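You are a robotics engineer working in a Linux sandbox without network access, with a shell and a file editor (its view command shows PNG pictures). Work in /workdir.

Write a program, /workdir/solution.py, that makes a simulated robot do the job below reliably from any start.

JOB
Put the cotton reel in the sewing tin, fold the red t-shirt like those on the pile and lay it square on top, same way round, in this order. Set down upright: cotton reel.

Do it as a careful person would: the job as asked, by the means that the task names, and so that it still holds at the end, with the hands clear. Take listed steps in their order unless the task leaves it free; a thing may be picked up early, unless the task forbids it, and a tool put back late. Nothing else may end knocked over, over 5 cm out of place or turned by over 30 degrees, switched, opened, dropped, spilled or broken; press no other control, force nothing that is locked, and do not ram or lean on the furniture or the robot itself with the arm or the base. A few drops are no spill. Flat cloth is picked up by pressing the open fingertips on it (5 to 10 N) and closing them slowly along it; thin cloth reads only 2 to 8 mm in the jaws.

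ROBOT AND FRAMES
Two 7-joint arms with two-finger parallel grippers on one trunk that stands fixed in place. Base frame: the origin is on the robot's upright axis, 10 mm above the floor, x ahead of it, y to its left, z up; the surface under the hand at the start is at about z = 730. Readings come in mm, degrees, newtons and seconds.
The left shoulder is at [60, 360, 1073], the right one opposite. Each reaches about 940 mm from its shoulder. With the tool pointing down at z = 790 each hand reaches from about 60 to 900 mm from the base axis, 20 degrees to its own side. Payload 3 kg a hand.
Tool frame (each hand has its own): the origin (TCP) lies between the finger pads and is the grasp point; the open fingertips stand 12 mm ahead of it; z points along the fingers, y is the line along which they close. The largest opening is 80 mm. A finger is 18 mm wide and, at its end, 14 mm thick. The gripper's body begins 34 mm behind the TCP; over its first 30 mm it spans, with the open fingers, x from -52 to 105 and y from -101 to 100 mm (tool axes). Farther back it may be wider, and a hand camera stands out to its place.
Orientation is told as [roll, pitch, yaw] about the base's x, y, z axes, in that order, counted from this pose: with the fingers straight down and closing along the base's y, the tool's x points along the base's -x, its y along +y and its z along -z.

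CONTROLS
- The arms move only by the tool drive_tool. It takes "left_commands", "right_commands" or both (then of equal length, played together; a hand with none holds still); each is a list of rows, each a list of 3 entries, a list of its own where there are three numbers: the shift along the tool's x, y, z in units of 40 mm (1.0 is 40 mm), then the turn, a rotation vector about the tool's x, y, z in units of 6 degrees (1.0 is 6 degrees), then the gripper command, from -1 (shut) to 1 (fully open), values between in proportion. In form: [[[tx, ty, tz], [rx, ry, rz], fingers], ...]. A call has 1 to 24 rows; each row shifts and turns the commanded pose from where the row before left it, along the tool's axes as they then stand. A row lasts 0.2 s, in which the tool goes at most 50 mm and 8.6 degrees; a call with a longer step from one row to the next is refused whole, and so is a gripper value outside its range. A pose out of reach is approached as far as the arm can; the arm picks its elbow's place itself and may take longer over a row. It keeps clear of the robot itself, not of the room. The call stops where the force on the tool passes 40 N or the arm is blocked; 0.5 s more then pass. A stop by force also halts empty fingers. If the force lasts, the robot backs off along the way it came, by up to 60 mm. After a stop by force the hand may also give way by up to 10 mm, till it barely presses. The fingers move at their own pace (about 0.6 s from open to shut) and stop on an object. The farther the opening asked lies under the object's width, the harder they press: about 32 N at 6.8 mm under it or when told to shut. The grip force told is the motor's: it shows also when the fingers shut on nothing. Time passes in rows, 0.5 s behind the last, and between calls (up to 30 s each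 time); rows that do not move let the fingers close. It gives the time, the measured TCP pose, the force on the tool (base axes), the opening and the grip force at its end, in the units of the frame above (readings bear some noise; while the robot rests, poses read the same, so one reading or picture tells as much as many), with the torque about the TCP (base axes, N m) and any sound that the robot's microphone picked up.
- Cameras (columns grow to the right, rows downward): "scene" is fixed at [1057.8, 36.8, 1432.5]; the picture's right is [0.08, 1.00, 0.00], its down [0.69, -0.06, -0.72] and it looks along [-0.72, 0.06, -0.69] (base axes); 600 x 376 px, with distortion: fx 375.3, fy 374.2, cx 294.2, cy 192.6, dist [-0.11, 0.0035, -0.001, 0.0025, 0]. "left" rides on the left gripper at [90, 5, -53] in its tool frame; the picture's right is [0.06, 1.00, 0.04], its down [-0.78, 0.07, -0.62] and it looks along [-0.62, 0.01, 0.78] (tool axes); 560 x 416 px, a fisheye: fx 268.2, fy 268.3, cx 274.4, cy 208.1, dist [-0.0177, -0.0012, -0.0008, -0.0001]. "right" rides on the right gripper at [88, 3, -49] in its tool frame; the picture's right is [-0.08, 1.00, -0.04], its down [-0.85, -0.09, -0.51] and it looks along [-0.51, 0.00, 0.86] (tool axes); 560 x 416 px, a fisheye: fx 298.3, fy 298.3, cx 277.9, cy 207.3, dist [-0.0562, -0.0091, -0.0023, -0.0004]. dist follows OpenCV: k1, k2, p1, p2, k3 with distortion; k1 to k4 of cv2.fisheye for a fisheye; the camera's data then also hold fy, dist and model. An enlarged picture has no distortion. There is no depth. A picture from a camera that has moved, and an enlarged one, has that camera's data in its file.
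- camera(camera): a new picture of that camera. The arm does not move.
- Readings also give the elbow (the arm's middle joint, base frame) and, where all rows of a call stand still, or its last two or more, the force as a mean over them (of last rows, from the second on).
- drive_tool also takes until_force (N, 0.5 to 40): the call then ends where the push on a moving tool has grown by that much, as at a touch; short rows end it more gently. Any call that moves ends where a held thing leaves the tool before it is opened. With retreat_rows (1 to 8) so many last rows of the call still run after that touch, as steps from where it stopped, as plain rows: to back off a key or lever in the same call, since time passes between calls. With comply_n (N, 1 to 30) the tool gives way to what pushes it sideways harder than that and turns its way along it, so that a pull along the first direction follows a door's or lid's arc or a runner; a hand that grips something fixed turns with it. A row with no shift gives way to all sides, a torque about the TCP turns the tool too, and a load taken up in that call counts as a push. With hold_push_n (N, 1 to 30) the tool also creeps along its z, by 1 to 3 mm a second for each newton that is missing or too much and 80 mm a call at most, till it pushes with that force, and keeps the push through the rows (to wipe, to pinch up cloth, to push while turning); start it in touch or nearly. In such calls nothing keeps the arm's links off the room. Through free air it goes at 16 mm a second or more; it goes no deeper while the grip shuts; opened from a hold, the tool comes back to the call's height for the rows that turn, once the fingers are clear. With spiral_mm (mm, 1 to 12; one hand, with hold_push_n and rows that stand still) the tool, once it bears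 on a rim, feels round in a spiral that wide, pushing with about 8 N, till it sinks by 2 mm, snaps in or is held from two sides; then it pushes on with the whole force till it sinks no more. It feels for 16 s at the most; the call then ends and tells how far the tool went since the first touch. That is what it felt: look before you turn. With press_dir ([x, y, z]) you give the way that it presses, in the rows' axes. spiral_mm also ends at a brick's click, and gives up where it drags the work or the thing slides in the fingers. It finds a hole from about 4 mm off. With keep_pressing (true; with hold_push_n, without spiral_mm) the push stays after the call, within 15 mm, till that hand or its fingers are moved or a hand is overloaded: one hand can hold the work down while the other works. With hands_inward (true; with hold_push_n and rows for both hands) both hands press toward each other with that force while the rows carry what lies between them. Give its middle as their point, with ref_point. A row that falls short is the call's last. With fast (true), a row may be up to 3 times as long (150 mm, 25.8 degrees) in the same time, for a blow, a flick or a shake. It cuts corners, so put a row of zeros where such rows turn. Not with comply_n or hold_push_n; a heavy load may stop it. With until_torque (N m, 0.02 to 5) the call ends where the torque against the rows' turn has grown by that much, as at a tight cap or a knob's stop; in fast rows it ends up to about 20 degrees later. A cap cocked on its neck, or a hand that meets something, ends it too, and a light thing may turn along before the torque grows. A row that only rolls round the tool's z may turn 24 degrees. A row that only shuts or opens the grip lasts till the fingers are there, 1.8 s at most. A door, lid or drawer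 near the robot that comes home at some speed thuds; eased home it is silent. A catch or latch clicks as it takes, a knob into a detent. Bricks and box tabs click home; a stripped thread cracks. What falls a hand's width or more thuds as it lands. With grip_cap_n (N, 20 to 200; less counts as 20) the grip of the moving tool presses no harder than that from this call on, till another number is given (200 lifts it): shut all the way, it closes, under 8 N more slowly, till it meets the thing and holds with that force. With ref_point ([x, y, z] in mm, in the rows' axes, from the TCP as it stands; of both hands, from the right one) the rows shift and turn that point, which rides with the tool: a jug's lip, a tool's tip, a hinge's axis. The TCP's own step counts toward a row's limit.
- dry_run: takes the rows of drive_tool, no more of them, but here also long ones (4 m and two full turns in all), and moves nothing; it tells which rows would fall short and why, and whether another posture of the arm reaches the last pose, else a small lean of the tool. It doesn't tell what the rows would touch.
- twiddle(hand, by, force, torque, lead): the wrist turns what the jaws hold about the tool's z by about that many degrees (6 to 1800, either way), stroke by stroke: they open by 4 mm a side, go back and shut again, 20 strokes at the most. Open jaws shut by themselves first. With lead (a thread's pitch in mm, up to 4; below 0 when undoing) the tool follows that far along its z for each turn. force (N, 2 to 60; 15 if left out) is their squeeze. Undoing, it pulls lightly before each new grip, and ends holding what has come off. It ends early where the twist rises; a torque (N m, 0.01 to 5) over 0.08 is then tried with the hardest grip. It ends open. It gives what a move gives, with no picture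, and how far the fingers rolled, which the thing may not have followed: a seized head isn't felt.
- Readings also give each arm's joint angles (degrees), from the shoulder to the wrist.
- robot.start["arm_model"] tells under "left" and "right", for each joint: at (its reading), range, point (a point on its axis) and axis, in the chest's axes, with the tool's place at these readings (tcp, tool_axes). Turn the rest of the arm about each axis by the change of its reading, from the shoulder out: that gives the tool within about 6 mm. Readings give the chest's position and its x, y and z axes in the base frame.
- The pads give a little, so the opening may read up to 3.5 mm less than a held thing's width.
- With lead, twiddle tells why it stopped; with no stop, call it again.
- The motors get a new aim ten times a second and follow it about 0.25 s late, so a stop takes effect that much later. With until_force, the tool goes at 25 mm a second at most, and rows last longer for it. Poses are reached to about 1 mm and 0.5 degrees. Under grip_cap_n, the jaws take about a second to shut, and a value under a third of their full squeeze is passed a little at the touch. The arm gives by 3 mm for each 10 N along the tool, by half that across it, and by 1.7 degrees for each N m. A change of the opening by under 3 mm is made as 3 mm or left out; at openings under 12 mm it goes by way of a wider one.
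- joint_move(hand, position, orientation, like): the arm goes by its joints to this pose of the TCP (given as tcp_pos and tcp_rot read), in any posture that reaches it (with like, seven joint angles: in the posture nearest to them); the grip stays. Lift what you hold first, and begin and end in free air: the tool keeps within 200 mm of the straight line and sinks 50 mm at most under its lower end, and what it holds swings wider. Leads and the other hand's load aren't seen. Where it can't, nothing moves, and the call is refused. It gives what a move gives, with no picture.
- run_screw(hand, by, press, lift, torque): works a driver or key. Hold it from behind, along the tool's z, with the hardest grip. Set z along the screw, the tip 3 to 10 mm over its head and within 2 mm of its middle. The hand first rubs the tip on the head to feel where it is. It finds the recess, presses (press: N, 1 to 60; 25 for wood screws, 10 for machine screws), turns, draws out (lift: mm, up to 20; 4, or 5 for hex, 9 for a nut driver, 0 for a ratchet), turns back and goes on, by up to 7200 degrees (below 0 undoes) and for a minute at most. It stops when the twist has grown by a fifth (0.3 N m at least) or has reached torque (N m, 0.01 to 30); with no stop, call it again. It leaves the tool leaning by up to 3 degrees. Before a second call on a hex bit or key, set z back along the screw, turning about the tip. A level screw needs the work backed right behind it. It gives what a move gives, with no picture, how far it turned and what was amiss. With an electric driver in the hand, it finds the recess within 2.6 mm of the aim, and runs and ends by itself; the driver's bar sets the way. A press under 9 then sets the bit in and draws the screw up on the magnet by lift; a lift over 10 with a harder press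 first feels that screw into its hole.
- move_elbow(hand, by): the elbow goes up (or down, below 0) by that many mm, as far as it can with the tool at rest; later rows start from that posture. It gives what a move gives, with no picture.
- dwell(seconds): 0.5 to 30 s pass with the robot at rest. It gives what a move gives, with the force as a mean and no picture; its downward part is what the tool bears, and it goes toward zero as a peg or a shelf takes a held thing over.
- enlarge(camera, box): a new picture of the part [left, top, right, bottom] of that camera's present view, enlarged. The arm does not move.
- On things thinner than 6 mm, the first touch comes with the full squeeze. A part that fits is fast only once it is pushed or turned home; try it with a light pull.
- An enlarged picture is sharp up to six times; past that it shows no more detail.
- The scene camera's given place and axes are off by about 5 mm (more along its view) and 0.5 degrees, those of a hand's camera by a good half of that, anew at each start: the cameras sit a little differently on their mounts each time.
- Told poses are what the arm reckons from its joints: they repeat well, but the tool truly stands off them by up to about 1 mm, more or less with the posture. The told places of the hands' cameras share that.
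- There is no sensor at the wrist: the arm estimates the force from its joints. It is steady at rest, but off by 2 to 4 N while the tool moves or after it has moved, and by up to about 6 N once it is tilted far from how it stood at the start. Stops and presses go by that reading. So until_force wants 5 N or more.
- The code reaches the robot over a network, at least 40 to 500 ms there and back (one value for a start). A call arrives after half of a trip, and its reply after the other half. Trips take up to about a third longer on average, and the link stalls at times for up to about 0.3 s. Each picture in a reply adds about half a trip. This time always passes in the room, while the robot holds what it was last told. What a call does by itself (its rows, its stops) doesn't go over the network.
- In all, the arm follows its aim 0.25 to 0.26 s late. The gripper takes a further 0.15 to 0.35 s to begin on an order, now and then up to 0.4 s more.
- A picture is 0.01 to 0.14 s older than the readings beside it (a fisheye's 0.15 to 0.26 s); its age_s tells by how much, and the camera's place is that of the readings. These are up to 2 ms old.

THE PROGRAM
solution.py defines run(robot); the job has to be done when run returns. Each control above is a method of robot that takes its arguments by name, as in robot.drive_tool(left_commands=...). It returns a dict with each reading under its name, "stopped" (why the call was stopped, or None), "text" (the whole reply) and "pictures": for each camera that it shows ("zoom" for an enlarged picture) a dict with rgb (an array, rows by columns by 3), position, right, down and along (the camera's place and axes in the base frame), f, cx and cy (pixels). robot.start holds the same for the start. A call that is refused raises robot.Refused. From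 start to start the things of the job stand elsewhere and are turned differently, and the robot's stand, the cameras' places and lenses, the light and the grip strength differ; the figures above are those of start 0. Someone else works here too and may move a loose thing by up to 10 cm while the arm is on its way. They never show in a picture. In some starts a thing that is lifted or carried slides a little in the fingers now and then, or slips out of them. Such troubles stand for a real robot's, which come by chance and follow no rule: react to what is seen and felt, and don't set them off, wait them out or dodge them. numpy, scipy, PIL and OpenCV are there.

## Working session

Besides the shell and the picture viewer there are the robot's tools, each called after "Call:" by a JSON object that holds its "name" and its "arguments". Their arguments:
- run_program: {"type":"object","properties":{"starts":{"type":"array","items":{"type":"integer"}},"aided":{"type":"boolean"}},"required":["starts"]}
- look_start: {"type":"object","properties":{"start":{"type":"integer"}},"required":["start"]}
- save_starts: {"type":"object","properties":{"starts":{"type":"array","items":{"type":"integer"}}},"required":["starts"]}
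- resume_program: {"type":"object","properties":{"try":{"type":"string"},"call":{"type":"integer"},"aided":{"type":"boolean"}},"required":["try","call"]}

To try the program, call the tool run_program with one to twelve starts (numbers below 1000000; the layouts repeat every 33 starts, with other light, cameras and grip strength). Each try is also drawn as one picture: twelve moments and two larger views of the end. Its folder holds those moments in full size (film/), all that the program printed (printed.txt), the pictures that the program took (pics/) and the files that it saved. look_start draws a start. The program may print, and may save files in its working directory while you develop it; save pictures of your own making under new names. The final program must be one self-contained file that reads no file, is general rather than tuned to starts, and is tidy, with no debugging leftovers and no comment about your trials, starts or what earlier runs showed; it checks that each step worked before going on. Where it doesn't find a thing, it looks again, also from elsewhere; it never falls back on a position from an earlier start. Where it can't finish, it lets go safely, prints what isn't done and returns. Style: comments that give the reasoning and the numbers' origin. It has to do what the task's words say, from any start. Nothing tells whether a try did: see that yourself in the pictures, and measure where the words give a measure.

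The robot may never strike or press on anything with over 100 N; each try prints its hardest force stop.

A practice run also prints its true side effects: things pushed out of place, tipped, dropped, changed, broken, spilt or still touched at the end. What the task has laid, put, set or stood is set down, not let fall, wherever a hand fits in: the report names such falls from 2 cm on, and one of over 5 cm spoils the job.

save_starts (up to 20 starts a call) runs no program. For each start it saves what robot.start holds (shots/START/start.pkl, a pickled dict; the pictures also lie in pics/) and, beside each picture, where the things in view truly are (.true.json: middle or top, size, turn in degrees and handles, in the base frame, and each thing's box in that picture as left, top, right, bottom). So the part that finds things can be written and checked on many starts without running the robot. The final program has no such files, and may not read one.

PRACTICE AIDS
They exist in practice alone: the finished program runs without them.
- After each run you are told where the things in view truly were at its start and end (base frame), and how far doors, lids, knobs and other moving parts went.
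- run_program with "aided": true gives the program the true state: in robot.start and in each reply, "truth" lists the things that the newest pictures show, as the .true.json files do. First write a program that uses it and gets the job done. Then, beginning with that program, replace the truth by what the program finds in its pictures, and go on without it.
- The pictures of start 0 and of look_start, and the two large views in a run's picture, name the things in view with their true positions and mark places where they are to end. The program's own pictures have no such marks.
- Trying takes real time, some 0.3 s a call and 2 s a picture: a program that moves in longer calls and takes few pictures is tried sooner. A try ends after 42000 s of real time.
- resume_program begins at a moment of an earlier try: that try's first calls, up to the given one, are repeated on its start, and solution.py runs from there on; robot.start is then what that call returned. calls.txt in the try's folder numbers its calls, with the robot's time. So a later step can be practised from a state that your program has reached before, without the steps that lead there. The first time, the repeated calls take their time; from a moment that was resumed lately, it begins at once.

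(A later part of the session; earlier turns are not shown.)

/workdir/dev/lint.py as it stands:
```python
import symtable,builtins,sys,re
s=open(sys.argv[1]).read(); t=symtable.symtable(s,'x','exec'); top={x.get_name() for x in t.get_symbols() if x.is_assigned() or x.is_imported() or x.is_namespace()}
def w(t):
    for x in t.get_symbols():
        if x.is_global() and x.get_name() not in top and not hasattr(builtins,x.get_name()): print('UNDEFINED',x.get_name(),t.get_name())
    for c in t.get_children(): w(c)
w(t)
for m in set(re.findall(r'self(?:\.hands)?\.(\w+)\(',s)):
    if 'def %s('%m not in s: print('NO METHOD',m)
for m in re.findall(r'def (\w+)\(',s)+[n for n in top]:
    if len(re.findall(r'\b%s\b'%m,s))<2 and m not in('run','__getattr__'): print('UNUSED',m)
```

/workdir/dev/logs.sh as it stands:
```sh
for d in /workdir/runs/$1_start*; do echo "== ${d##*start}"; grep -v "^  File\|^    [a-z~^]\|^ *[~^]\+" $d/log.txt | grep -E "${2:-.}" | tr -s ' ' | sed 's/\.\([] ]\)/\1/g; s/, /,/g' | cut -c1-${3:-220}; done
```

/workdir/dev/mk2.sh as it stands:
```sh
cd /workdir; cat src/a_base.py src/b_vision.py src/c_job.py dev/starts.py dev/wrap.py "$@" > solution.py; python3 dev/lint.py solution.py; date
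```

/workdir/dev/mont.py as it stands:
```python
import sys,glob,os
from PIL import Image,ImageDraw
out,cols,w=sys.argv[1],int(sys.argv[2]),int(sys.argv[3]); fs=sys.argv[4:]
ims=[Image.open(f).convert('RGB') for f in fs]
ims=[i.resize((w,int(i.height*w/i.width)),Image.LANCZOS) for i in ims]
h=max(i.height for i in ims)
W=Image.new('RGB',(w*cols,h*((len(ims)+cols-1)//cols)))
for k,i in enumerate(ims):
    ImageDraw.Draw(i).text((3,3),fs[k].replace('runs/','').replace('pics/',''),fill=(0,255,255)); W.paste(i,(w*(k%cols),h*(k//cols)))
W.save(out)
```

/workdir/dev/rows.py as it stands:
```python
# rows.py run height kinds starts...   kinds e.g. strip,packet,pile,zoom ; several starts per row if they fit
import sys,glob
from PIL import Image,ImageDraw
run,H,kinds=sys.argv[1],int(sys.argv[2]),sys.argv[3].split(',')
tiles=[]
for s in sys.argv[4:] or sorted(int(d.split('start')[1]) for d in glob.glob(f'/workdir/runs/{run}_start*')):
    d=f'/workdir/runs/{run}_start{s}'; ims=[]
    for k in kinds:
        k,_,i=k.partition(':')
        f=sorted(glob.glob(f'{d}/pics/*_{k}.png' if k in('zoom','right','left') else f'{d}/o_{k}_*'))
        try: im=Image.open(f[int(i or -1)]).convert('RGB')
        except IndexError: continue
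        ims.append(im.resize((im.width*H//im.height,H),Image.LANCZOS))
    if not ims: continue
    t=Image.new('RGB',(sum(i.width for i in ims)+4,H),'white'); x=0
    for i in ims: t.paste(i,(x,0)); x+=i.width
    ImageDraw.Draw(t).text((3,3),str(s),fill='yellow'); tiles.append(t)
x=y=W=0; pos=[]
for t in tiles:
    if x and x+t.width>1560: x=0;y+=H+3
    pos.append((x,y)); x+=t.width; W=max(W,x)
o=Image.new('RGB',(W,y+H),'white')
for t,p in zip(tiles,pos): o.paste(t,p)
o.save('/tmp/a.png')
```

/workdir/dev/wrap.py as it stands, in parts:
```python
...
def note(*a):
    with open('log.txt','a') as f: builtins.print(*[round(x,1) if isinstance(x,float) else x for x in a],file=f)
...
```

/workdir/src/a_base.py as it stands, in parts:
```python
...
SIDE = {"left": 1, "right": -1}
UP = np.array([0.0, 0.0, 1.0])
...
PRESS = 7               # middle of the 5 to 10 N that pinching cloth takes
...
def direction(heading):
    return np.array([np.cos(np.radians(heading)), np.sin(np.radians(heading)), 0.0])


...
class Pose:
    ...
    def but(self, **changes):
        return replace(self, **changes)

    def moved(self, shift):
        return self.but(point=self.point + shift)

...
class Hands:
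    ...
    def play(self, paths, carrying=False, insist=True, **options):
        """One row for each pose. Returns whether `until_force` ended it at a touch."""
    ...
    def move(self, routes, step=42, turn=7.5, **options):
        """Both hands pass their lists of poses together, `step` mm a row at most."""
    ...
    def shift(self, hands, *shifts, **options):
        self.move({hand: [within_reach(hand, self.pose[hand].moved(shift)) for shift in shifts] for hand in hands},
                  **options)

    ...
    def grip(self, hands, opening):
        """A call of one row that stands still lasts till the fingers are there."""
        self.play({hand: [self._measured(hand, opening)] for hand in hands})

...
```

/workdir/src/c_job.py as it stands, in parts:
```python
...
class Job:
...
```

Call:
{"name": "run_program", "arguments": {"starts": [102,134,146,165,173,177,182,183,190,193,194,195], "aided": true}}

```text
start 102: the program ran to its end; ended at 665 s after 351 calls; force stops 0; side effects: none; picture: runs/044_start102/film.png
truly, at the start (base frame, mm): cotton reel middle [422.0, 16.0, 772.0], turned 18.0 degrees; sewing tin top [813.0, -153.0, 754.0], turned 2.0 degrees; red t-shirt middle [687.0, 285.0, 752.0], its own corners (two of the hem, then the upper outer ends) [[399.0, 152.0, 751.0], [465.0, 511.0, 752.0], [862.0, 532.0, 752.0], [763.0, -8.0, 752.0]], the middle of its top edge [908.0, 244.0, 751.0], 100% lying open; folded red t-shirt middle [425.0, -160.0, 802.0], turned -105.0 degrees; folded red t-shirt middle [422.0, -160.0, 781.0], turned -104.0 degrees; folded red t-shirt middle [426.0, -169.0, 760.0], turned -107.0 degrees; sewing tin middle [813.0, -153.0, 774.0], turned 2.0 degrees
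truly, at the end (base frame, mm): cotton reel middle [813.0, -158.0, 776.0], turned 29.0 degrees; sewing tin top [813.0, -153.0, 754.0], turned 2.0 degrees; red t-shirt middle [409.0, -159.0, 827.0], its own corners (two of the hem, then the upper outer ends) [[505.0, -161.0, 830.0], [493.0, -220.0, 820.0], [452.0, -157.0, 834.0], [447.0, -194.0, 830.0]], the middle of its top edge [525.0, -188.0, 814.0], 27% lying open; folded red t-shirt middle [425.0, -160.0, 802.0], turned -105.0 degrees; folded red t-shirt middle [426.0, -169.0, 760.0], turned -107.0 degrees; folded red t-shirt middle [422.0, -160.0, 781.0], turned -104.0 degrees; sewing tin middle [813.0, -153.0, 774.0], turned 2.0 degrees
Done

start 134: the program ran to its end; ended at 678 s after 330 calls; force stops 0; side effects: none; picture: runs/044_start134/film.png
truly, at the start (base frame, mm): cotton reel middle [467.0, -39.0, 757.0], turned 13.0 degrees; sewing tin top [766.0, -201.0, 738.0], turned 34.0 degrees; red t-shirt middle [571.0, 245.0, 737.0], its own corners (two of the hem, then the upper outer ends) [[368.0, 1.0, 736.0], [272.0, 352.0, 737.0], [621.0, 543.0, 737.0], [766.0, 14.0, 737.0]], the middle of its top edge [787.0, 304.0, 736.0], 100% lying open; folded red t-shirt middle [491.0, -264.0, 786.0], turned -76.0 degrees; folded red t-shirt middle [491.0, -259.0, 765.0], turned -74.0 degrees; folded red t-shirt middle [500.0, -265.0, 745.0], turned -77.0 degrees; sewing tin middle [766.0, -201.0, 757.0], turned 34.0 degrees
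truly, at the end (base frame, mm): cotton reel middle [769.0, -202.0, 760.0], turned 10.0 degrees; sewing tin top [766.0, -201.0, 738.0], turned 34.0 degrees; red t-shirt middle [495.0, -267.0, 809.0], its own corners (two of the hem, then the upper outer ends) [[586.0, -181.0, 801.0], [614.0, -324.0, 806.0], [539.0, -221.0, 808.0], [552.0, -283.0, 808.0]], the middle of its top edge [610.0, -234.0, 794.0], 29% lying open; folded red t-shirt middle [491.0, -264.0, 786.0], turned -76.0 degrees; folded red t-shirt middle [491.0, -259.0, 765.0], turned -74.0 degrees; folded red t-shirt middle [500.0, -265.0, 745.0], turned -77.0 degrees; sewing tin middle [766.0, -201.0, 757.0], turned 34.0 degrees
Done

start 146: the program ran to its end; ended at 707 s after 339 calls; force stops 0; side effects: none; picture: runs/044_start146/film.png
truly, at the start (base frame, mm): cotton reel middle [398.0, 35.0, 757.0], turned 1.0 degrees; sewing tin top [692.0, -231.0, 737.0], turned -20.0 degrees; red t-shirt middle [706.0, 301.0, 735.0], its own corners (two of the hem, then the upper outer ends) [[469.0, 89.0, 735.0], [426.0, 452.0, 736.0], [800.0, 589.0, 736.0], [864.0, 43.0, 736.0]], the middle of its top edge [928.0, 327.0, 735.0], 100% lying open; folded red t-shirt middle [470.0, -194.0, 785.0], turned -101.0 degrees; folded red t-shirt middle [467.0, -194.0, 764.0], turned -100.0 degrees; folded red t-shirt middle [472.0, -203.0, 743.0], turned -103.0 degrees; sewing tin middle [692.0, -231.0, 760.0], turned -20.0 degrees
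truly, at the end (base frame, mm): cotton reel middle [691.0, -233.0, 761.0], turned 31.0 degrees; sewing tin top [692.0, -231.0, 737.0], turned -20.0 degrees; red t-shirt middle [467.0, -190.0, 809.0], its own corners (two of the hem, then the upper outer ends) [[548.0, -160.0, 802.0], [538.0, -273.0, 799.0], [524.0, -185.0, 808.0], [529.0, -208.0, 817.0]], the middle of its top edge [591.0, -217.0, 793.0], 30% lying open; sewing tin middle [692.0, -231.0, 760.0], turned -20.0 degrees; folded red t-shirt middle [470.0, -194.0, 785.0], turned -101.0 degrees; folded red t-shirt middle [467.0, -194.0, 764.0], turned -100.0 degrees; folded red t-shirt middle [472.0, -203.0, 743.0], turned -103.0 degrees
Done

start 165: the program ran to its end; ended at 666 s after 342 calls; force stops 0; side effects: none; picture: runs/044_start165/film.png
truly, at the start (base frame, mm): cotton reel middle [302.0, 78.0, 756.0], turned 178.0 degrees; sewing tin top [670.0, -136.0, 735.0], turned -11.0 degrees; red t-shirt middle [649.0, 250.0, 733.0], its own corners (two of the hem, then the upper outer ends) [[392.0, 64.0, 732.0], [387.0, 428.0, 733.0], [772.0, 527.0, 733.0], [781.0, -22.0, 733.0]], the middle of its top edge [873.0, 254.0, 732.0], 100% lying open; folded red t-shirt middle [434.0, -210.0, 782.0], turned -91.0 degrees; folded red t-shirt middle [432.0, -209.0, 761.0], turned -90.0 degrees; folded red t-shirt middle [437.0, -217.0, 741.0], turned -93.0 degrees; sewing tin middle [670.0, -136.0, 757.0], turned -11.0 degrees
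truly, at the end (base frame, mm): cotton reel middle [669.0, -140.0, 760.0], turned 174.0 degrees; sewing tin top [670.0, -136.0, 735.0], turned -11.0 degrees; red t-shirt middle [414.0, -205.0, 805.0], its own corners (two of the hem, then the upper outer ends) [[509.0, -184.0, 802.0], [517.0, -261.0, 797.0], [472.0, -179.0, 803.0], [455.0, -225.0, 802.0]], the middle of its top edge [541.0, -215.0, 794.0], 30% lying open; folded red t-shirt middle [434.0, -210.0, 782.0], turned -91.0 degrees; folded red t-shirt middle [432.0, -209.0, 761.0], turned -90.0 degrees; folded red t-shirt middle [437.0, -217.0, 741.0], turned -93.0 degrees; sewing tin middle [670.0, -136.0, 757.0], turned -11.0 degrees
Done

start 173: the program ran to its end; ended at 618 s after 346 calls; force stops 0; side effects: none; picture: runs/044_start173/film.png
truly, at the start (base frame, mm): cotton reel middle [448.0, -93.0, 762.0], turned 12.0 degrees; sewing tin top [796.0, -247.0, 743.0], turned 5.0 degrees; red t-shirt middle [593.0, 208.0, 741.0], its own corners (two of the hem, then the upper outer ends) [[333.0, 27.0, 741.0], [334.0, 391.0, 742.0], [721.0, 482.0, 742.0], [719.0, -67.0, 742.0]], the middle of its top edge [817.0, 208.0, 741.0], 100% lying open; folded red t-shirt middle [452.0, -284.0, 791.0], turned -89.0 degrees; folded red t-shirt middle [453.0, -280.0, 770.0], turned -88.0 degrees; folded red t-shirt middle [459.0, -288.0, 749.0], turned -91.0 degrees; sewing tin middle [796.0, -247.0, 766.0], turned 5.0 degrees
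truly, at the end (base frame, mm): cotton reel middle [796.0, -245.0, 766.0], turned 48.0 degrees; sewing tin top [796.0, -247.0, 743.0], turned 5.0 degrees; red t-shirt middle [444.0, -283.0, 813.0], its own corners (two of the hem, then the upper outer ends) [[540.0, -236.0, 808.0], [547.0, -320.0, 814.0], [504.0, -255.0, 813.0], [488.0, -323.0, 816.0]], the middle of its top edge [571.0, -271.0, 800.0], 30% lying open; folded red t-shirt middle [452.0, -284.0, 791.0], turned -89.0 degrees; folded red t-shirt middle [453.0, -280.0, 770.0], turned -88.0 degrees; folded red t-shirt middle [459.0, -288.0, 749.0], turned -91.0 degrees; sewing tin middle [796.0, -247.0, 766.0], turned 5.0 degrees
Done

start 177: the program ran to its end; ended at 823 s after 364 calls; force stops 0; side effects: none; picture: runs/044_start177/film.png
truly, at the start (base frame, mm): cotton reel middle [262.0, -103.0, 757.0], turned -30.0 degrees; sewing tin top [695.0, -387.0, 736.0], turned -37.0 degrees; red t-shirt middle [624.0, 63.0, 735.0], its own corners (two of the hem, then the upper outer ends) [[375.0, -134.0, 734.0], [355.0, 230.0, 735.0], [735.0, 344.0, 735.0], [767.0, -203.0, 735.0]], the middle of its top edge [848.0, 76.0, 734.0], 100% lying open; folded red t-shirt middle [371.0, -388.0, 784.0], turned -101.0 degrees; folded red t-shirt middle [368.0, -389.0, 764.0], turned -100.0 degrees; folded red t-shirt middle [373.0, -398.0, 743.0], turned -102.0 degrees; sewing tin middle [695.0, -387.0, 757.0], turned -37.0 degrees
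truly, at the end (base frame, mm): cotton reel middle [700.0, -388.0, 761.0], turned -105.0 degrees; sewing tin top [695.0, -387.0, 736.0], turned -37.0 degrees; red t-shirt middle [371.0, -391.0, 807.0], its own corners (two of the hem, then the upper outer ends) [[480.0, -351.0, 806.0], [460.0, -477.0, 798.0], [432.0, -355.0, 804.0], [418.0, -435.0, 812.0]], the middle of its top edge [490.0, -410.0, 792.0], 28% lying open; sewing tin middle [695.0, -387.0, 757.0], turned -37.0 degrees; folded red t-shirt middle [371.0, -390.0, 784.0], turned -101.0 degrees; folded red t-shirt middle [368.0, -390.0, 764.0], turned -100.0 degrees; folded red t-shirt middle [373.0, -398.0, 743.0], turned -102.0 degrees
Done

start 182: the program ran to its end; ended at 655 s after 334 calls; force stops 0; side effects: none; picture: runs/044_start182/film.png
truly, at the start (base frame, mm): cotton reel middle [445.0, -20.0, 768.0], turned -9.0 degrees; sewing tin top [795.0, -255.0, 748.0], turned 37.0 degrees; red t-shirt middle [650.0, 170.0, 747.0], its own corners (two of the hem, then the upper outer ends) [[369.0, 27.0, 746.0], [419.0, 387.0, 746.0], [801.0, 305.0, 769.0], [741.0, -114.0, 746.0]], the middle of its top edge [871.0, 145.0, 746.0], 100% lying open; folded red t-shirt middle [416.0, -234.0, 796.0], turned -100.0 degrees; folded red t-shirt middle [417.0, -232.0, 775.0], turned -99.0 degrees; sewing tin middle [795.0, -255.0, 768.0], turned 37.0 degrees; folded red t-shirt middle [419.0, -240.0, 755.0], turned -101.0 degrees
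truly, at the end (base frame, mm): cotton reel middle [794.0, -257.0, 772.0], turned -11.0 degrees; sewing tin top [795.0, -255.0, 748.0], turned 37.0 degrees; red t-shirt middle [406.0, -241.0, 819.0], its own corners (two of the hem, then the upper outer ends) [[512.0, -210.0, 812.0], [491.0, -325.0, 822.0], [462.0, -220.0, 816.0], [449.0, -294.0, 826.0]], the middle of its top edge [534.0, -261.0, 806.0], 30% lying open; folded red t-shirt middle [415.0, -234.0, 796.0], turned -100.0 degrees; sewing tin middle [795.0, -255.0, 768.0], turned 37.0 degrees; folded red t-shirt middle [417.0, -232.0, 775.0], turned -99.0 degrees; folded red t-shirt middle [419.0, -240.0, 755.0], turned -101.0 degrees
Done

start 183: the program ran to its end; ended at 681 s after 349 calls; force stops 0; side effects: none; picture: runs/044_start183/film.png
truly, at the start (base frame, mm): cotton reel middle [282.0, 42.0, 773.0], turned 14.0 degrees; sewing tin top [659.0, -83.0, 754.0], turned 46.0 degrees; red t-shirt middle [515.0, 330.0, 752.0], its own corners (two of the hem, then the upper outer ends) [[269.0, 129.0, 751.0], [242.0, 493.0, 752.0], [621.0, 614.0, 752.0], [662.0, 66.0, 752.0]], the middle of its top edge [738.0, 347.0, 751.0], 100% lying open; folded red t-shirt middle [387.0, -170.0, 801.0], turned -89.0 degrees; folded red t-shirt middle [384.0, -170.0, 781.0], turned -88.0 degrees; folded red t-shirt middle [391.0, -178.0, 760.0], turned -91.0 degrees; sewing tin middle [659.0, -83.0, 775.0], turned 46.0 degrees
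truly, at the end (base frame, mm): cotton reel middle [659.0, -87.0, 777.0], turned 63.0 degrees; sewing tin top [659.0, -83.0, 754.0], turned 46.0 degrees; red t-shirt middle [378.0, -174.0, 824.0], its own corners (two of the hem, then the upper outer ends) [[481.0, -57.0, 815.0], [473.0, -231.0, 821.0], [430.0, -137.0, 823.0], [428.0, -203.0, 830.0]], the middle of its top edge [501.0, -178.0, 813.0], 30% lying open; folded red t-shirt middle [387.0, -170.0, 801.0], turned -89.0 degrees; folded red t-shirt middle [391.0, -178.0, 760.0], turned -91.0 degrees; folded red t-shirt middle [384.0, -170.0, 781.0], turned -88.0 degrees; sewing tin middle [659.0, -83.0, 775.0], turned 46.0 degrees
Done

start 190: the program ran to its end; ended at 582 s after 324 calls; force stops 0; side effects: none; picture: runs/044_start190/film.png
truly, at the start (base frame, mm): cotton reel middle [385.0, -105.0, 769.0], turned 5.0 degrees; sewing tin top [766.0, -247.0, 750.0], turned 14.0 degrees; red t-shirt middle [617.0, 180.0, 748.0], its own corners (two of the hem, then the upper outer ends) [[369.0, -18.0, 747.0], [346.0, 346.0, 748.0], [727.0, 462.0, 748.0], [760.0, -86.0, 748.0]], the middle of its top edge [840.0, 194.0, 747.0], 100% lying open; folded red t-shirt middle [485.0, -293.0, 797.0], turned -91.0 degrees; sewing tin middle [766.0, -247.0, 772.0], turned 14.0 degrees; folded red t-shirt middle [485.0, -292.0, 776.0], turned -90.0 degrees; folded red t-shirt middle [488.0, -300.0, 756.0], turned -93.0 degrees
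truly, at the end (base frame, mm): cotton reel middle [765.0, -241.0, 774.0], turned -48.0 degrees; red t-shirt middle [479.0, -294.0, 820.0], its own corners (two of the hem, then the upper outer ends) [[576.0, -249.0, 812.0], [568.0, -339.0, 819.0], [532.0, -262.0, 818.0], [523.0, -336.0, 830.0]], the middle of its top edge [611.0, -294.0, 802.0], 30% lying open; folded red t-shirt middle [485.0, -293.0, 797.0], turned -91.0 degrees; folded red t-shirt middle [485.0, -292.0, 776.0], turned -90.0 degrees; folded red t-shirt middle [488.0, -300.0, 756.0], turned -93.0 degrees; sewing tin middle [766.0, -247.0, 772.0], turned 14.0 degrees
Done

start 193: the program ran to its end; ended at 577 s after 329 calls; force stops 0; side effects: none; picture: runs/044_start193/film.png
truly, at the start (base frame, mm): cotton reel middle [424.0, -54.0, 768.0], turned 17.0 degrees; sewing tin top [631.0, -311.0, 747.0], turned 6.0 degrees; red t-shirt middle [619.0, 218.0, 745.0], its own corners (two of the hem, then the upper outer ends) [[343.0, 61.0, 744.0], [377.0, 424.0, 745.0], [770.0, 480.0, 745.0], [720.0, -67.0, 745.0]], the middle of its top edge [842.0, 198.0, 744.0], 100% lying open; folded red t-shirt middle [390.0, -261.0, 794.0], turned -101.0 degrees; folded red t-shirt middle [388.0, -261.0, 773.0], turned -100.0 degrees; sewing tin middle [631.0, -311.0, 769.0], turned 6.0 degrees; folded red t-shirt middle [392.0, -270.0, 753.0], turned -102.0 degrees
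truly, at the end (base frame, mm): cotton reel middle [632.0, -313.0, 772.0], turned 28.0 degrees; sewing tin top [631.0, -311.0, 747.0], turned 6.0 degrees; red t-shirt middle [379.0, -262.0, 816.0], its own corners (two of the hem, then the upper outer ends) [[490.0, -217.0, 808.0], [461.0, -355.0, 810.0], [445.0, -229.0, 823.0], [420.0, -311.0, 822.0]], the middle of its top edge [498.0, -295.0, 806.0], 27% lying open; sewing tin middle [631.0, -311.0, 769.0], turned 6.0 degrees; folded red t-shirt middle [390.0, -261.0, 794.0], turned -101.0 degrees; folded red t-shirt middle [388.0, -261.0, 773.0], turned -100.0 degrees; folded red t-shirt middle [392.0, -270.0, 753.0], turned -102.0 degrees
Done

start 194: the program ran to its end; ended at 577 s after 316 calls; force stops 0; side effects: none; picture: runs/044_start194/film.png
truly, at the start (base frame, mm): cotton reel middle [510.0, -66.0, 769.0], turned 13.0 degrees; sewing tin top [731.0, -204.0, 749.0], turned -26.0 degrees; red t-shirt middle [666.0, 162.0, 747.0], its own corners (two of the hem, then the upper outer ends) [[385.0, 15.0, 747.0], [433.0, 377.0, 748.0], [828.0, 418.0, 748.0], [756.0, -126.0, 748.0]], the middle of its top edge [888.0, 133.0, 746.0], 100% lying open; folded red t-shirt middle [421.0, -230.0, 797.0], turned -99.0 degrees; folded red t-shirt middle [423.0, -227.0, 776.0], turned -98.0 degrees; sewing tin middle [731.0, -204.0, 771.0], turned -26.0 degrees; folded red t-shirt middle [426.0, -235.0, 755.0], turned -101.0 degrees
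truly, at the end (base frame, mm): cotton reel middle [733.0, -200.0, 773.0], turned -60.0 degrees; sewing tin top [731.0, -204.0, 749.0], turned -26.0 degrees; red t-shirt middle [410.0, -227.0, 820.0], its own corners (two of the hem, then the upper outer ends) [[524.0, -195.0, 812.0], [504.0, -284.0, 818.0], [471.0, -210.0, 818.0], [445.0, -265.0, 822.0]], the middle of its top edge [537.0, -230.0, 808.0], 29% lying open; folded red t-shirt middle [421.0, -230.0, 797.0], turned -99.0 degrees; folded red t-shirt middle [423.0, -227.0, 776.0], turned -98.0 degrees; sewing tin middle [731.0, -204.0, 771.0], turned -26.0 degrees; folded red t-shirt middle [426.0, -235.0, 755.0], turned -101.0 degrees
Done

start 195: the program ran to its end; ended at 556 s after 286 calls; force stops 3, the hardest at 48 N; side effects: shop tee is still touched; picture: runs/044_start195/film.png
truly, at the start (base frame, mm): cotton reel middle [338.0, -13.0, 753.0], turned -4.0 degrees; sewing tin top [675.0, -182.0, 734.0], turned 41.0 degrees; red t-shirt middle [600.0, 243.0, 733.0], its own corners (two of the hem, then the upper outer ends) [[334.0, 69.0, 732.0], [347.0, 434.0, 733.0], [736.0, 513.0, 733.0], [718.0, -36.0, 733.0]], the middle of its top edge [824.0, 235.0, 732.0], 100% lying open; sewing tin middle [675.0, -182.0, 755.0], turned 41.0 degrees; folded red t-shirt middle [392.0, -238.0, 782.0], turned -95.0 degrees; folded red t-shirt middle [394.0, -236.0, 761.0], turned -93.0 degrees; folded red t-shirt middle [397.0, -244.0, 741.0], turned -96.0 degrees
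truly, at the end (base frame, mm): cotton reel middle [676.0, -187.0, 757.0], turned -8.0 degrees; sewing tin top [675.0, -182.0, 734.0], turned 41.0 degrees; red t-shirt middle [594.0, 80.0, 737.0], its own corners (two of the hem, then the upper outer ends) [[354.0, 79.0, 752.0], [357.0, 124.0, 746.0], [721.0, 20.0, 746.0], [727.0, 122.0, 737.0]], the middle of its top edge [812.0, 58.0, 732.0], 52% lying open; folded red t-shirt middle [394.0, -236.0, 761.0], turned -93.0 degrees; folded red t-shirt middle [392.0, -238.0, 782.0], turned -95.0 degrees; folded red t-shirt middle [397.0, -244.0, 741.0], turned -96.0 degrees; sewing tin middle [675.0, -182.0, 755.0], turned 41.0 degrees
```

```bash
cd /workdir; bash dev/logs.sh 044 'TROUBLE|STOP|SHORT|MISS|FAIL|REEL|hole_con' 200; python3 dev/tab.py 044; python3 dev/rows.py 044 190 strip,packet,pile,zoom 102 134 146 165 173 177
```

```text
== 102
 TROUBLE test ['whole','stow_reel','search']
hole_contrast reel 0.51
REEL 0
 #246 STOP in row 5 (left hand): the arm was blocked (arm near the other arm); the commanded pose is no
 TROUBLE the arm was stopped in row 5 (left hand): the arm was blocked (arm near the other arm); the commande ['fold_in_half','pinch','close_on']
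== 134
 TROUBLE test ['whole','stow_reel','search']
hole_contrast reel 0.63
REEL 0
== 146
 TROUBLE test ['whole','stow_reel','search']
hole_contrast reel 0.63
REEL 0
== 165
 TROUBLE test ['whole','stow_reel','search']
hole_contrast reel 0.55
REEL 0
== 173
 TROUBLE test ['whole','stow_reel','search']
hole_contrast reel 0.08
hole_contrast reel 0.63
REEL 0
== 177
 TROUBLE test ['whole','stow_reel','search']
hole_contrast reel 0.03
hole_contrast reel 0.55
REEL 0
== 182
 TROUBLE test ['whole','stow_reel','search']
hole_contrast reel 0.43
REEL 0
== 183
 TROUBLE test ['whole','stow_reel','search']
hole_contrast reel 0.59
REEL 0
== 190
 TROUBLE test ['whole','stow_reel','search']
hole_contrast reel 0.63
REEL 0
== 193
 TROUBLE test ['whole','stow_reel','search']
hole_contrast reel 0.55
REEL 0
== 194
 TROUBLE something is in the fingers' way ['whole','lay_down','take_reel']
 TROUBLE test ['whole','stow_reel','search']
hole_contrast reel 0.41
REEL 0
== 195
 TROUBLE test ['whole','stow_reel','search']
hole_contrast reel 0.28
REEL 0
#170-174 t316 close_on l w1.1 g19 z15 MISS
 #254 STOP in row 13 (left hand): the force on the tool passed its limit at 45 N (the readings are from
 TROUBLE the arm was stopped in row 13 (left hand): the force on the tool passed its limit at 45 N (the readi ['fold_in_half','pinch','close_on']
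 #270 STOP in row 13 (left hand): the force on the tool passed its limit at 48 N (the readings are from
 TROUBLE the arm was stopped in row 13 (left hand): the force on the tool passed its limit at 48 N (the readi ['fold_in_half','pinch','close_on']
 #286 STOP in row 13 (left hand): the force on the tool passed its limit at 47 N (the readings are from
 TROUBLE the arm was stopped in row 13 (left hand): the force on the tool passed its limit at 47 N (the readi ['fold_in_half','pinch','close_on']
FAIL Trouble('the arm was stopped in row 13 (left hand): the force on the tool passed its limit at 47 N (the readings are from after the stop); the commanded pose is now the measured one') ['fold:1186
start pileH | pack LxW neckc creaseSkew top | END neck a c, crease a c skew w, shoulder c w, top | seen a c dh LxW
 102 -16 | 232x214   1   0 39 | 104  -1, -116 -1   9 196,   3 214, 40 | 226x211 [-13 -1] 23 -0.7 50
 134  13 | 249x221  12   0 31 | 123   0, -108 -4   5 190,  -0 229, 33 | 237x230 [ 5 -3] 23 -2.0 0
 146 -12 | 234x215   6   5 31 | 123   1, -112 -2 -14 197,   1 228, 38 | 235x218 [-2 1] 28 0.8 0
 165  -2 | 235x223   0 -16 48 | 107  -3, -119  4  14 193,   6 225, 43 | 241x221 [-16 6] 22 -0.9 50
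 173  -0 | 240x219   1   1 35 | 119  11, -116 -2  -7 197,   6 219, 34 | 247x222 [-6 3] 21 1.8 0
 177 -12 | 240x204   0   8 34 | 121   3, -105 -6 -10 196,   2 207, 32 | 241x214 [ 4 -3] 24 2.5 0
 182 -11 | 240x215   8   7 38 | 122  -6, -116 -4   3 201, -10 218, 32 | 247x223 [ -5 -10] 22 -0.6 50
 183  -0 | 238x215  -2   1 42 | 114 -10, -113 -1   8 206,  -2 226, 36 | 238x227 [-6 -7] 18 -0.7 50
 190  -3 | 238x213   2  -2 33 | 126   1, -116 -1  -1 198,  -4 219, 35 | 246x216 [-5 1] 33 0.0 0
 193 -12 | 232x198  -5  -7 35 | 113 -13, -118  2   2 180,  -4 209, 30 | 239x211 [-5 -5] 16 -2.1 50
 194 -10 | 239x210  12   7 39 | 115  18, -114 -2  -1 195,   4 201, 35 | 240x212 [-4 -3] 29 0.3 50
mean [ 3.300e+00  4.000e-01  3.680e+01  1.170e+02  1.000e-01 -1.139e+02
 -1.500e+00  7.000e-01  1.954e+02  2.000e-01  2.177e+02  3.530e+01]
sd [5.1 6.7 4.9 6.7 8.4 3.9 2.5 8.1 6.2 4.6 8.7 3.6]
```

View /tmp/a.png

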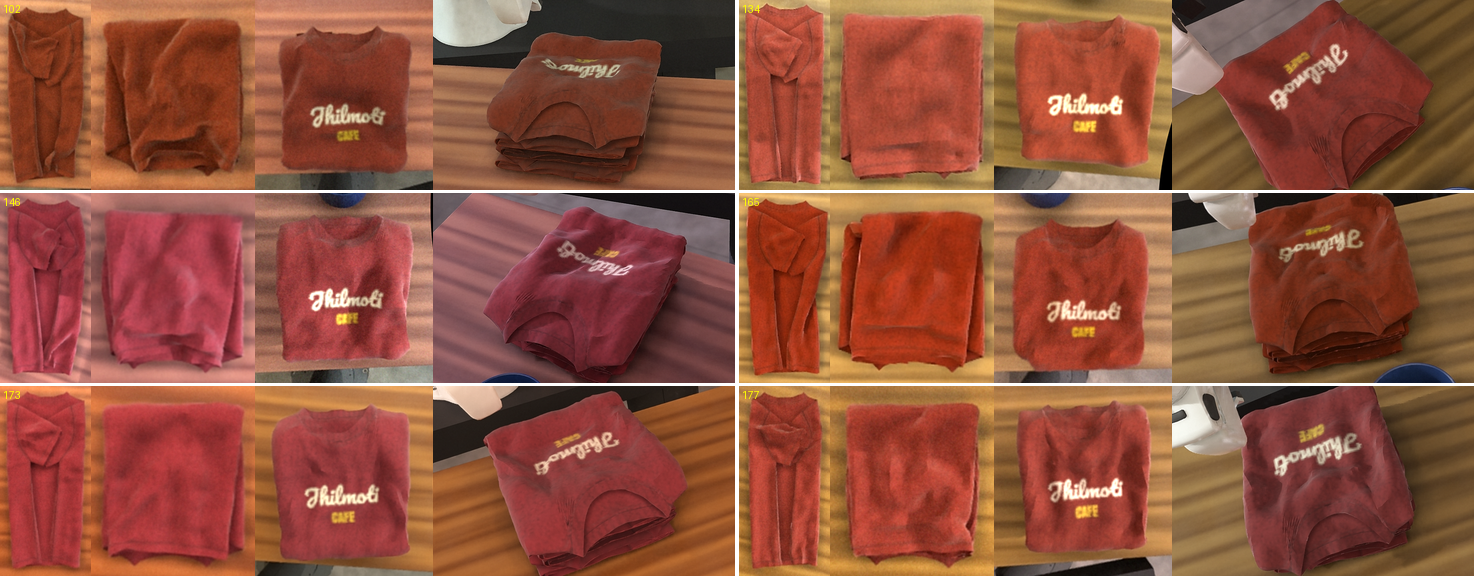

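```bash
cd /workdir; tail -22 runs/044_start195/log.txt | cut -c1-260; grep -A3 -B3 '#246 STOP' runs/044_start102/log.txt | cut -c1-260; ls runs/044_start195/pics | grep png | tail -12 | tr '\n' ' '; python3 dev/mont.py /tmp/a.png 4 380 $(ls runs/044_start195/pics/*.png | tail -9 | head -6) $(ls runs/044_start195/film/* | tail -2)
```

```text
#202-208 t390 see_shirt [1] [334. 153. 731.] -2.8
#211-215 t406 close_on r w2.9 g28 z15
#219-221 t418 close_on l w1.8 g29 z14
#224-230 t439 see_shirt [] [320. 161. 731.] -7.2
    FOLD1 own [[0, -28, 15], [5, 20, 15], [376, -72, 15], [378, 30, 6]] neck [466, -31, 1] cor [[462, 73], [-10, 83], [-12, -103], [456, -124]] top 29
#230-235 t445 see_strip [561. 128. 735.] h-5.5 480x200
    STRIP own [[-226, -25, 11], [-224, 23, 11], [151, -52, 11], [148, 50, 2]] neck [239, -6, -3] cor [[230, 97], [-242, 85], [-235, -101], [233, -99]] top 25
#235-241 t459 slide [ 15. -44.   0.]
#241-246 t470 see_strip [576.  86. 735.] h-5.4 477x201
    STRIP own [[-224, -23, 11], [-223, 24, 11], [151, -52, 11], [147, 50, 2]] neck [238, -5, -3] cor [[229, 98], [-241, 87], [-236, -100], [233, -99]] top 24
  #254 STOP in row 13 (left hand): the force on the tool passed its limit at 45 N (the readings are from
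  TROUBLE the arm was stopped in row 13 (left hand): the force on the tool passed its limit at 45 N (the readi ['fold_in_half', 'pinch', 'close_on']
#257-262 t504 see_strip [577.  85. 735.] h-5.1 475x200
    STRIP own [[-229, -23, 10], [-224, 22, 11], [149, -52, 11], [146, 50, 2]] neck [236, -6, -3] cor [[228, 98], [-243, 85], [-226, -102], [231, -100]] top 25
  #270 STOP in row 13 (left hand): the force on the tool passed its limit at 48 N (the readings are from
  TROUBLE the arm was stopped in row 13 (left hand): the force on the tool passed its limit at 48 N (the readi ['fold_in_half', 'pinch', 'close_on']
#273-278 t539 see_strip [578.  85. 735.] h-5.0 473x200
    STRIP own [[-228, -26, 10], [-225, 21, 11], [148, -52, 11], [145, 50, 2]] neck [235, -6, -3] cor [[227, 97], [-243, 83], [-219, -103], [229, -100]] top 25
  #286 STOP in row 13 (left hand): the force on the tool passed its limit at 47 N (the readings are from
  TROUBLE the arm was stopped in row 13 (left hand): the force on the tool passed its limit at 47 N (the readi ['fold_in_half', 'pinch', 'close_on']
FAIL Trouble('the arm was stopped in row 13 (left hand): the force on the tool passed its limit at 47 N (the readings are from after the stop); the commanded pose is now the measured one') ['fold:1186', 'persist:1017', 'fold_in_half:1147', 'pinch:948', 'close_
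real 1792.1
#228-234 t430 slide [ 0. 85.  0.]
#234-239 t442 see_strip [613. 165. 754.] h-12.1 470x209
    STRIP own [[-218, -13, 5], [-229, 13, 11], [152, -34, 12], [128, 43, 1]] neck [230, -6, -3] cor [[228, 88], [-242, 80], [-230, -84], [217, -111]] top 31
  #246 STOP in row 5 (left hand): the arm was blocked (arm near the other arm); the commanded pose is no
  TROUBLE the arm was stopped in row 5 (left hand): the arm was blocked (arm near the other arm); the commande ['fold_in_half', 'pinch', 'close_on']
#248-254 t480 see_strip [613. 166. 754.] h-12.0 471x209
    STRIP own [[-218, -14, 5], [-229, 13, 11], [151, -35, 12], [128, 42, 1]] neck [230, -7, -3] cor [[228, 87], [-243, 79], [-231, -85], [217, -112]] top 31
259_left.png 271_left.png 276_left.png 288_left.png 291_left.png 294_right.png 305_left.png 308_left.png 312_right.png 322_left.png 326_left.png 329_right.png 
```

View /tmp/a.png

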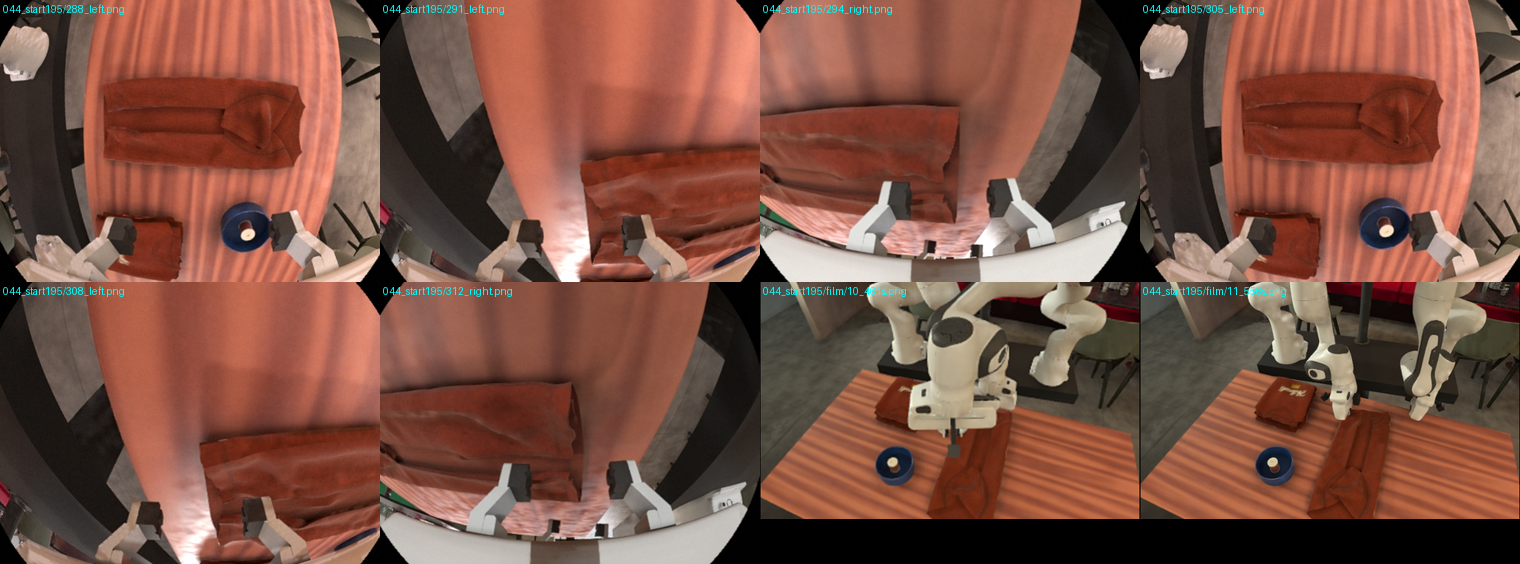

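```bash
cd /workdir; sed -n 245,258p runs/044_start195/calls.txt | tr '\n' ';'; grep -h "passed its limit" runs/0[3-4]*/log.txt | grep STOP | cut -c1-90 | sort | uniq -c | sort -rn | head -30; grep -l "passed its limit" runs/0[3-4]*/log.txt; grep -h "TROUBLE.*passed its limit" runs/0[3-4]*/log.txt | sed 's/.*\[/[/' | sort | uniq -c
cat > dev/m_x.py <<'EOF'
def whole(robot):
    j=Job(robot); H=j.hands; j.table=731
    def show(t):
        r=H.reading
        with np.printoptions(precision=1):
            note(t,*[(h[0],np.array(r[h+'_tcp_pos']),np.array(r[h+'_ft_force']),np.array(r[h+'_torque']),r[h+'_gripper_width']) for h in SIDE])
    show('start'); note(H.reading['text'])
    P0=dict(H.pose); out=-direction(-5.4)
    def attempt(hands,n,**kw):
        paths={}
        for hand in hands:
            pose=H.pose[hand].but(opening=46); openings=[46]*5+list(np.linspace(46,12,8))+[0]*3
            paths[hand]=[pose.moved(out*(max(b,3)-46)/2).but(opening=o) for b,o in zip(openings,openings[1:])][:n]
        try: H.play(paths,hold_push_n=PRESS)
        except Trouble: note(H.reading['text'])
        show('%s %d'%(hands,n)); H.grip(SIDE,46); H.shift(SIDE,20*UP); H.move({h:[P0[h].moved(20*UP),P0[h]] for h in SIDE},step=20); show('  back')
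    for n in (15,4,8,10,12): attempt(list(SIDE),n)
    attempt(['left'],15)
EOF
bash dev/mk2.sh dev/m_x.py
```

```text
245 470.3 s dwell;246 470.5 s camera;247 474.5 s drive_tool;248 475.7 s dwell;249 475.9 s camera;250 480.3 s drive_tool;251 481.5 s dwell;252 481.6 s camera;253 484.0 s drive_tool;254 487.6 s drive_tool;255 488.7 s drive_tool;256 491.4 s drive_tool;257 493.2 s drive_tool;258 495.1 s drive_tool;      3   #7 STOP in row 24 (left hand): the force on the tool passed its limit at 40 N (the readi
      1   #7 STOP in row 21 (left hand): the force on the tool passed its limit at 40 N (the readi
      1   #7 STOP in row 17 (left hand): the force on the tool passed its limit at 40 N (the readi
      1   #286 STOP in row 13 (left hand): the force on the tool passed its limit at 47 N (the rea
      1   #270 STOP in row 13 (left hand): the force on the tool passed its limit at 48 N (the rea
      1   #254 STOP in row 13 (left hand): the force on the tool passed its limit at 45 N (the rea
      1   #175 STOP in row 6 (left hand): the force on the tool passed its limit at 40 N (the read
      1   #161 STOP in row 6 (left hand): the force on the tool passed its limit at 40 N (the read
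      1   #155 STOP in row 8 (left hand): the force on the tool passed its limit at 44 N (the read
      1   #152 STOP in row 9 (left hand): the force on the tool passed its limit at 46 N (the read
      1   #138 STOP in row 10 (left hand): the force on the tool passed its limit at 40 N (the rea
runs/031_start72/log.txt
runs/031_start90/log.txt
runs/032_start119/log.txt
runs/035_start137/log.txt
runs/035_start141/log.txt
runs/035_start144/log.txt
runs/035_start155/log.txt
runs/042_start144/log.txt
runs/042_start192/log.txt
runs/043_start134/log.txt
runs/044_start195/log.txt
      1 ['<module>', 'take_stock', 'feel']
      8 ['fold_in_half', 'pinch', 'close_on']
UNUSED STARTS
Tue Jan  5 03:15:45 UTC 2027
```

Call:
{"name": "resume_program", "arguments": {"try": "044_start195", "call": 253, "aided": true}}

```text
start 195: the program ran to its end; ended at 533 s after 24 calls; force stops 3, the hardest at 49 N; side effects: none; picture: runs/045_start195/film.png
truly, at the start (base frame, mm): cotton reel middle [338.0, -13.0, 753.0], turned -4.0 degrees; sewing tin top [675.0, -182.0, 734.0], turned 41.0 degrees; red t-shirt middle [600.0, 243.0, 733.0], its own corners (two of the hem, then the upper outer ends) [[334.0, 69.0, 732.0], [347.0, 434.0, 733.0], [736.0, 513.0, 733.0], [718.0, -36.0, 733.0]], the middle of its top edge [824.0, 235.0, 732.0], 100% lying open; sewing tin middle [675.0, -182.0, 755.0], turned 41.0 degrees; folded red t-shirt middle [392.0, -238.0, 782.0], turned -95.0 degrees; folded red t-shirt middle [394.0, -236.0, 761.0], turned -93.0 degrees; folded red t-shirt middle [397.0, -244.0, 741.0], turned -96.0 degrees
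truly, at the end (base frame, mm): cotton reel middle [676.0, -187.0, 757.0], turned -8.0 degrees; sewing tin top [675.0, -182.0, 734.0], turned 41.0 degrees; red t-shirt middle [594.0, 80.0, 737.0], its own corners (two of the hem, then the upper outer ends) [[349.0, 81.0, 746.0], [357.0, 126.0, 746.0], [721.0, 20.0, 746.0], [727.0, 122.0, 737.0]], the middle of its top edge [812.0, 58.0, 732.0], 53% lying open; folded red t-shirt middle [394.0, -236.0, 761.0], turned -93.0 degrees; folded red t-shirt middle [392.0, -238.0, 782.0], turned -95.0 degrees; folded red t-shirt middle [397.0, -244.0, 741.0], turned -96.0 degrees; sewing tin middle [675.0, -182.0, 755.0], turned 41.0 degrees
```

```bash
cd /workdir; sed 's/array//g; s/  */ /g' runs/045_start195/log.txt | cut -c1-330 | grep -vE "^(chest|right_(tcp_rot|torque|grasp|elbow))" | head -70
```

```text
P
start ('l', ([304.4, 287. , 752.4]), ([-0.1, -0.2, 0.6]), ([ 0. , 0.1, -0.1]), 45.5) ('r', ([342. , 16.2, 752.1]), ([-0.9, -1.2, 1.9]), ([-0.1, -0.1, 0.1]), 45.8)
clock: 484.0
left_tcp_pos: [304.4, 287.0, 752.4]
left_tcp_rot: [5.0, -11.9, -96.1]
left_ft_force: [-0.1, -0.2, 0.6]
left_torque: [0.01, 0.11, -0.11]
left_gripper_width: 45.5
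left_grasp_force: 0.1
left_joint angles: [43.7, 16.5, -16.2, 162.6, 119.3, 15.7, -186.2]
left_elbow: [196.1, 262.1, 1352.9]
right_tcp_pos: [342.0, 16.2, 752.1]
right_ft_force: [-0.9, -1.2, 1.9]
right_gripper_width: 45.8
right_joint angles: [48.0, 29.4, -2.0, 144.6, -32.0, -8.1, -6.0]
left joints allow a turn about the tool's z of: [30.0, -360.0]
right joints allow a turn about the tool's z of: [220.0, -240.0]
 #1 STOP in row 13 (left hand): the force on the tool passed its limit at 46 N (the readings are from
 TROUBLE the arm was stopped in row 13 (left hand): the force on the tool passed its limit at 46 N (the readi ['<module>', 'whole', 'attempt']
clock: 487.6
left_tcp_pos: [302.7, 284.0, 742.7]
left_tcp_rot: [5.3, -11.8, -96.5]
left_ft_force: [-12.8, -1.6, 1.9]
left_torque: [-0.19, -0.41, -0.15]
left_gripper_width: 30.4
left_grasp_force: 28.7
left_joint angles: [44.9, 19.2, -16.8, 161.4, 123.4, 17.0, -189.9]
left_elbow: [202.9, 251.0, 1345.1]
right_tcp_pos: [357.3, 16.1, 746.8]
right_ft_force: [-0.7, -1.4, 2.1]
right_gripper_width: 4.4
right_joint angles: [44.4, 31.0, -0.1, 142.5, -32.8, -7.3, -7.3]
left joints allow a turn about the tool's z of: [20.0, -360.0]
right joints allow a turn about the tool's z of: [220.0, -240.0]
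stops so far: 1, the hardest at 46 N
stopped in row 13 (left hand): the force on the tool passed its limit at 46 N (the readings are from after the stop); the commanded pose is now the measured one
['left', 'right'] 15 ('l', ([302.7, 284. , 742.7]), ([-12.8, -1.6, 1.9]), ([-0.2, -0.4, -0.1]), 30.4) ('r', ([357.3, 16.1, 746.8]), ([-0.7, -1.4, 2.1]), ([-0.1, -0.2, 0.1]), 4.4)
 back ('l', ([305.2, 287.5, 752.1]), ([ 0.3, -0.5, 1.4]), ([ 0. , 0. , -0.2]), 46.0) ('r', ([341.7, 15.9, 752.9]), ([ 0.3, -0.9, 1.2]), ([-0.1, -0. , 0.1]), 45.5)
['left', 'right'] 4 ('l', ([305.3, 286.3, 746.2]), ([ 0. , -0.6, 0.6]), ([-0. , 0. , -0.1]), 46.0) ('r', ([342.1, 15.8, 747.5]), ([-0.9, -4.7, 6.1]), ([-0.3, 0.3, 0.2]), 45.8)
 back ('l', ([304.3, 286.5, 753.3]), ([-0.1, -0.8, 1.2]), ([ 0.1, 0. , -0.1]), 46.0) ('r', ([342.5, 16.4, 752.4]), ([-0.1, -0.9, 1.2]), ([-0.2, -0. , -0.1]), 45.5)
['left', 'right'] 8 ('l', ([305.6, 284.2, 742.2]), ([-16.4, -4.5, 7.5]), ([ 0.2, -0.1, 0. ]), 36.3) ('r', ([347.2, 16.8, 746.8]), ([-3.2, -0.6, 3.7]), ([-0. , 0.1, 0.1]), 31.7)
 back ('l', ([304.8, 287.4, 752.4]), ([-0.4, -1. , 0.5]), ([-0. , -0. , -0.1]), 46.4) ('r', ([341.6, 16.4, 752.1]), ([ 0.1, -2.4, 0.6]), ([0.1, 0.1, 0.2]), 46.2)
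['left', 'right'] 10 ('l', ([305.1, 284.9, 742.2]), ([-31.6, -5.9, 8.2]), ([ 0.3, -0.4, -0. ]), 35.2) ('r', ([351.7, 17.2, 746.5]), ([-1.3, -2.4, 3.6]), ([ 0. , -0.1, 0.1]), 19.8)
 back ('l', ([303.5, 287.3, 751.8]), ([-1. , -0.7, 0.4]), ([ 0.1, -0. , -0.1]), 46.2) ('r', ([342.5, 15.4, 752.6]), ([-0.2, -1.7, 1. ]), ([-0. , 0.1, 0.1]), 45.5)
 #17 STOP in row 12 (left hand): the force on the tool passed its limit at 44 N (the readings are from
 TROUBLE the arm was stopped in row 12 (left hand): the force on the tool passed its limit at 44 N (the readi ['<module>', 'whole', 'attempt']
clock: 520.3
left_tcp_pos: [307.6, 285.0, 742.1]
left_tcp_rot: [5.7, -11.4, -96.3]
left_ft_force: [0.3, 0.8, -1.2]
left_torque: [-0.23, 0.03, -0.19]
left_gripper_width: 47.1
left_grasp_force: 0.0
left_joint angles: [30.7, 19.1, -5.0, 159.5, 127.2, 13.0, -196.6]
left_elbow: [219.0, 273.9, 1344.9]
right_tcp_pos: [356.5, 16.2, 746.4]
right_ft_force: [-1.5, -1.5, 2.1]
right_gripper_width: 11.7
right_joint angles: [44.4, 31.3, -1.2, 141.5, -40.8, -7.1, -0.3]
left joints allow a turn about the tool's z of: [20.0, -360.0]
right joints allow a turn about the tool's z of: [220.0, -240.0]
stops so far: 2, the hardest at 46 N
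stopped in row 12 (left hand): the force on the tool passed its limit at 44 N (the readings are from after the stop); the commanded pose is now the measured one
['left', 'right'] 12 ('l', ([307.6, 285. , 742.1]), ([ 0.3, 0.8, -1.2]), ([-0.2, 0. , -0.2]), 47.1) ('r', ([356.5, 16.2, 746.4]), ([-1.5, -1.5, 2.1]), ([-0.2, -0.1, 0. ]), 11.7)
 back ('l', ([304.7, 286.8, 752.7]), ([-2. , -1.3, 0.1]), ([ 0.1, -0.1, 0.1]), 46.2) ('r', ([340.6, 16.1, 751.7]), ([-1. , -2.4, -1.1]), ([ 0. , -0.1, 0.1]), 45.8)
 #21 STOP in row 13 (left hand): the force on the tool passed its limit at 49 N (the readings are from
 TROUBLE the arm was stopped in row 13 (left hand): the force on the tool passed its limit at 49 N (the readi ['<module>', 'whole', 'attempt']
clock: 528.3
left_tcp_pos: [303.1, 284.7, 743.4]
left_tcp_rot: [5.5, -11.6, -96.3]
```

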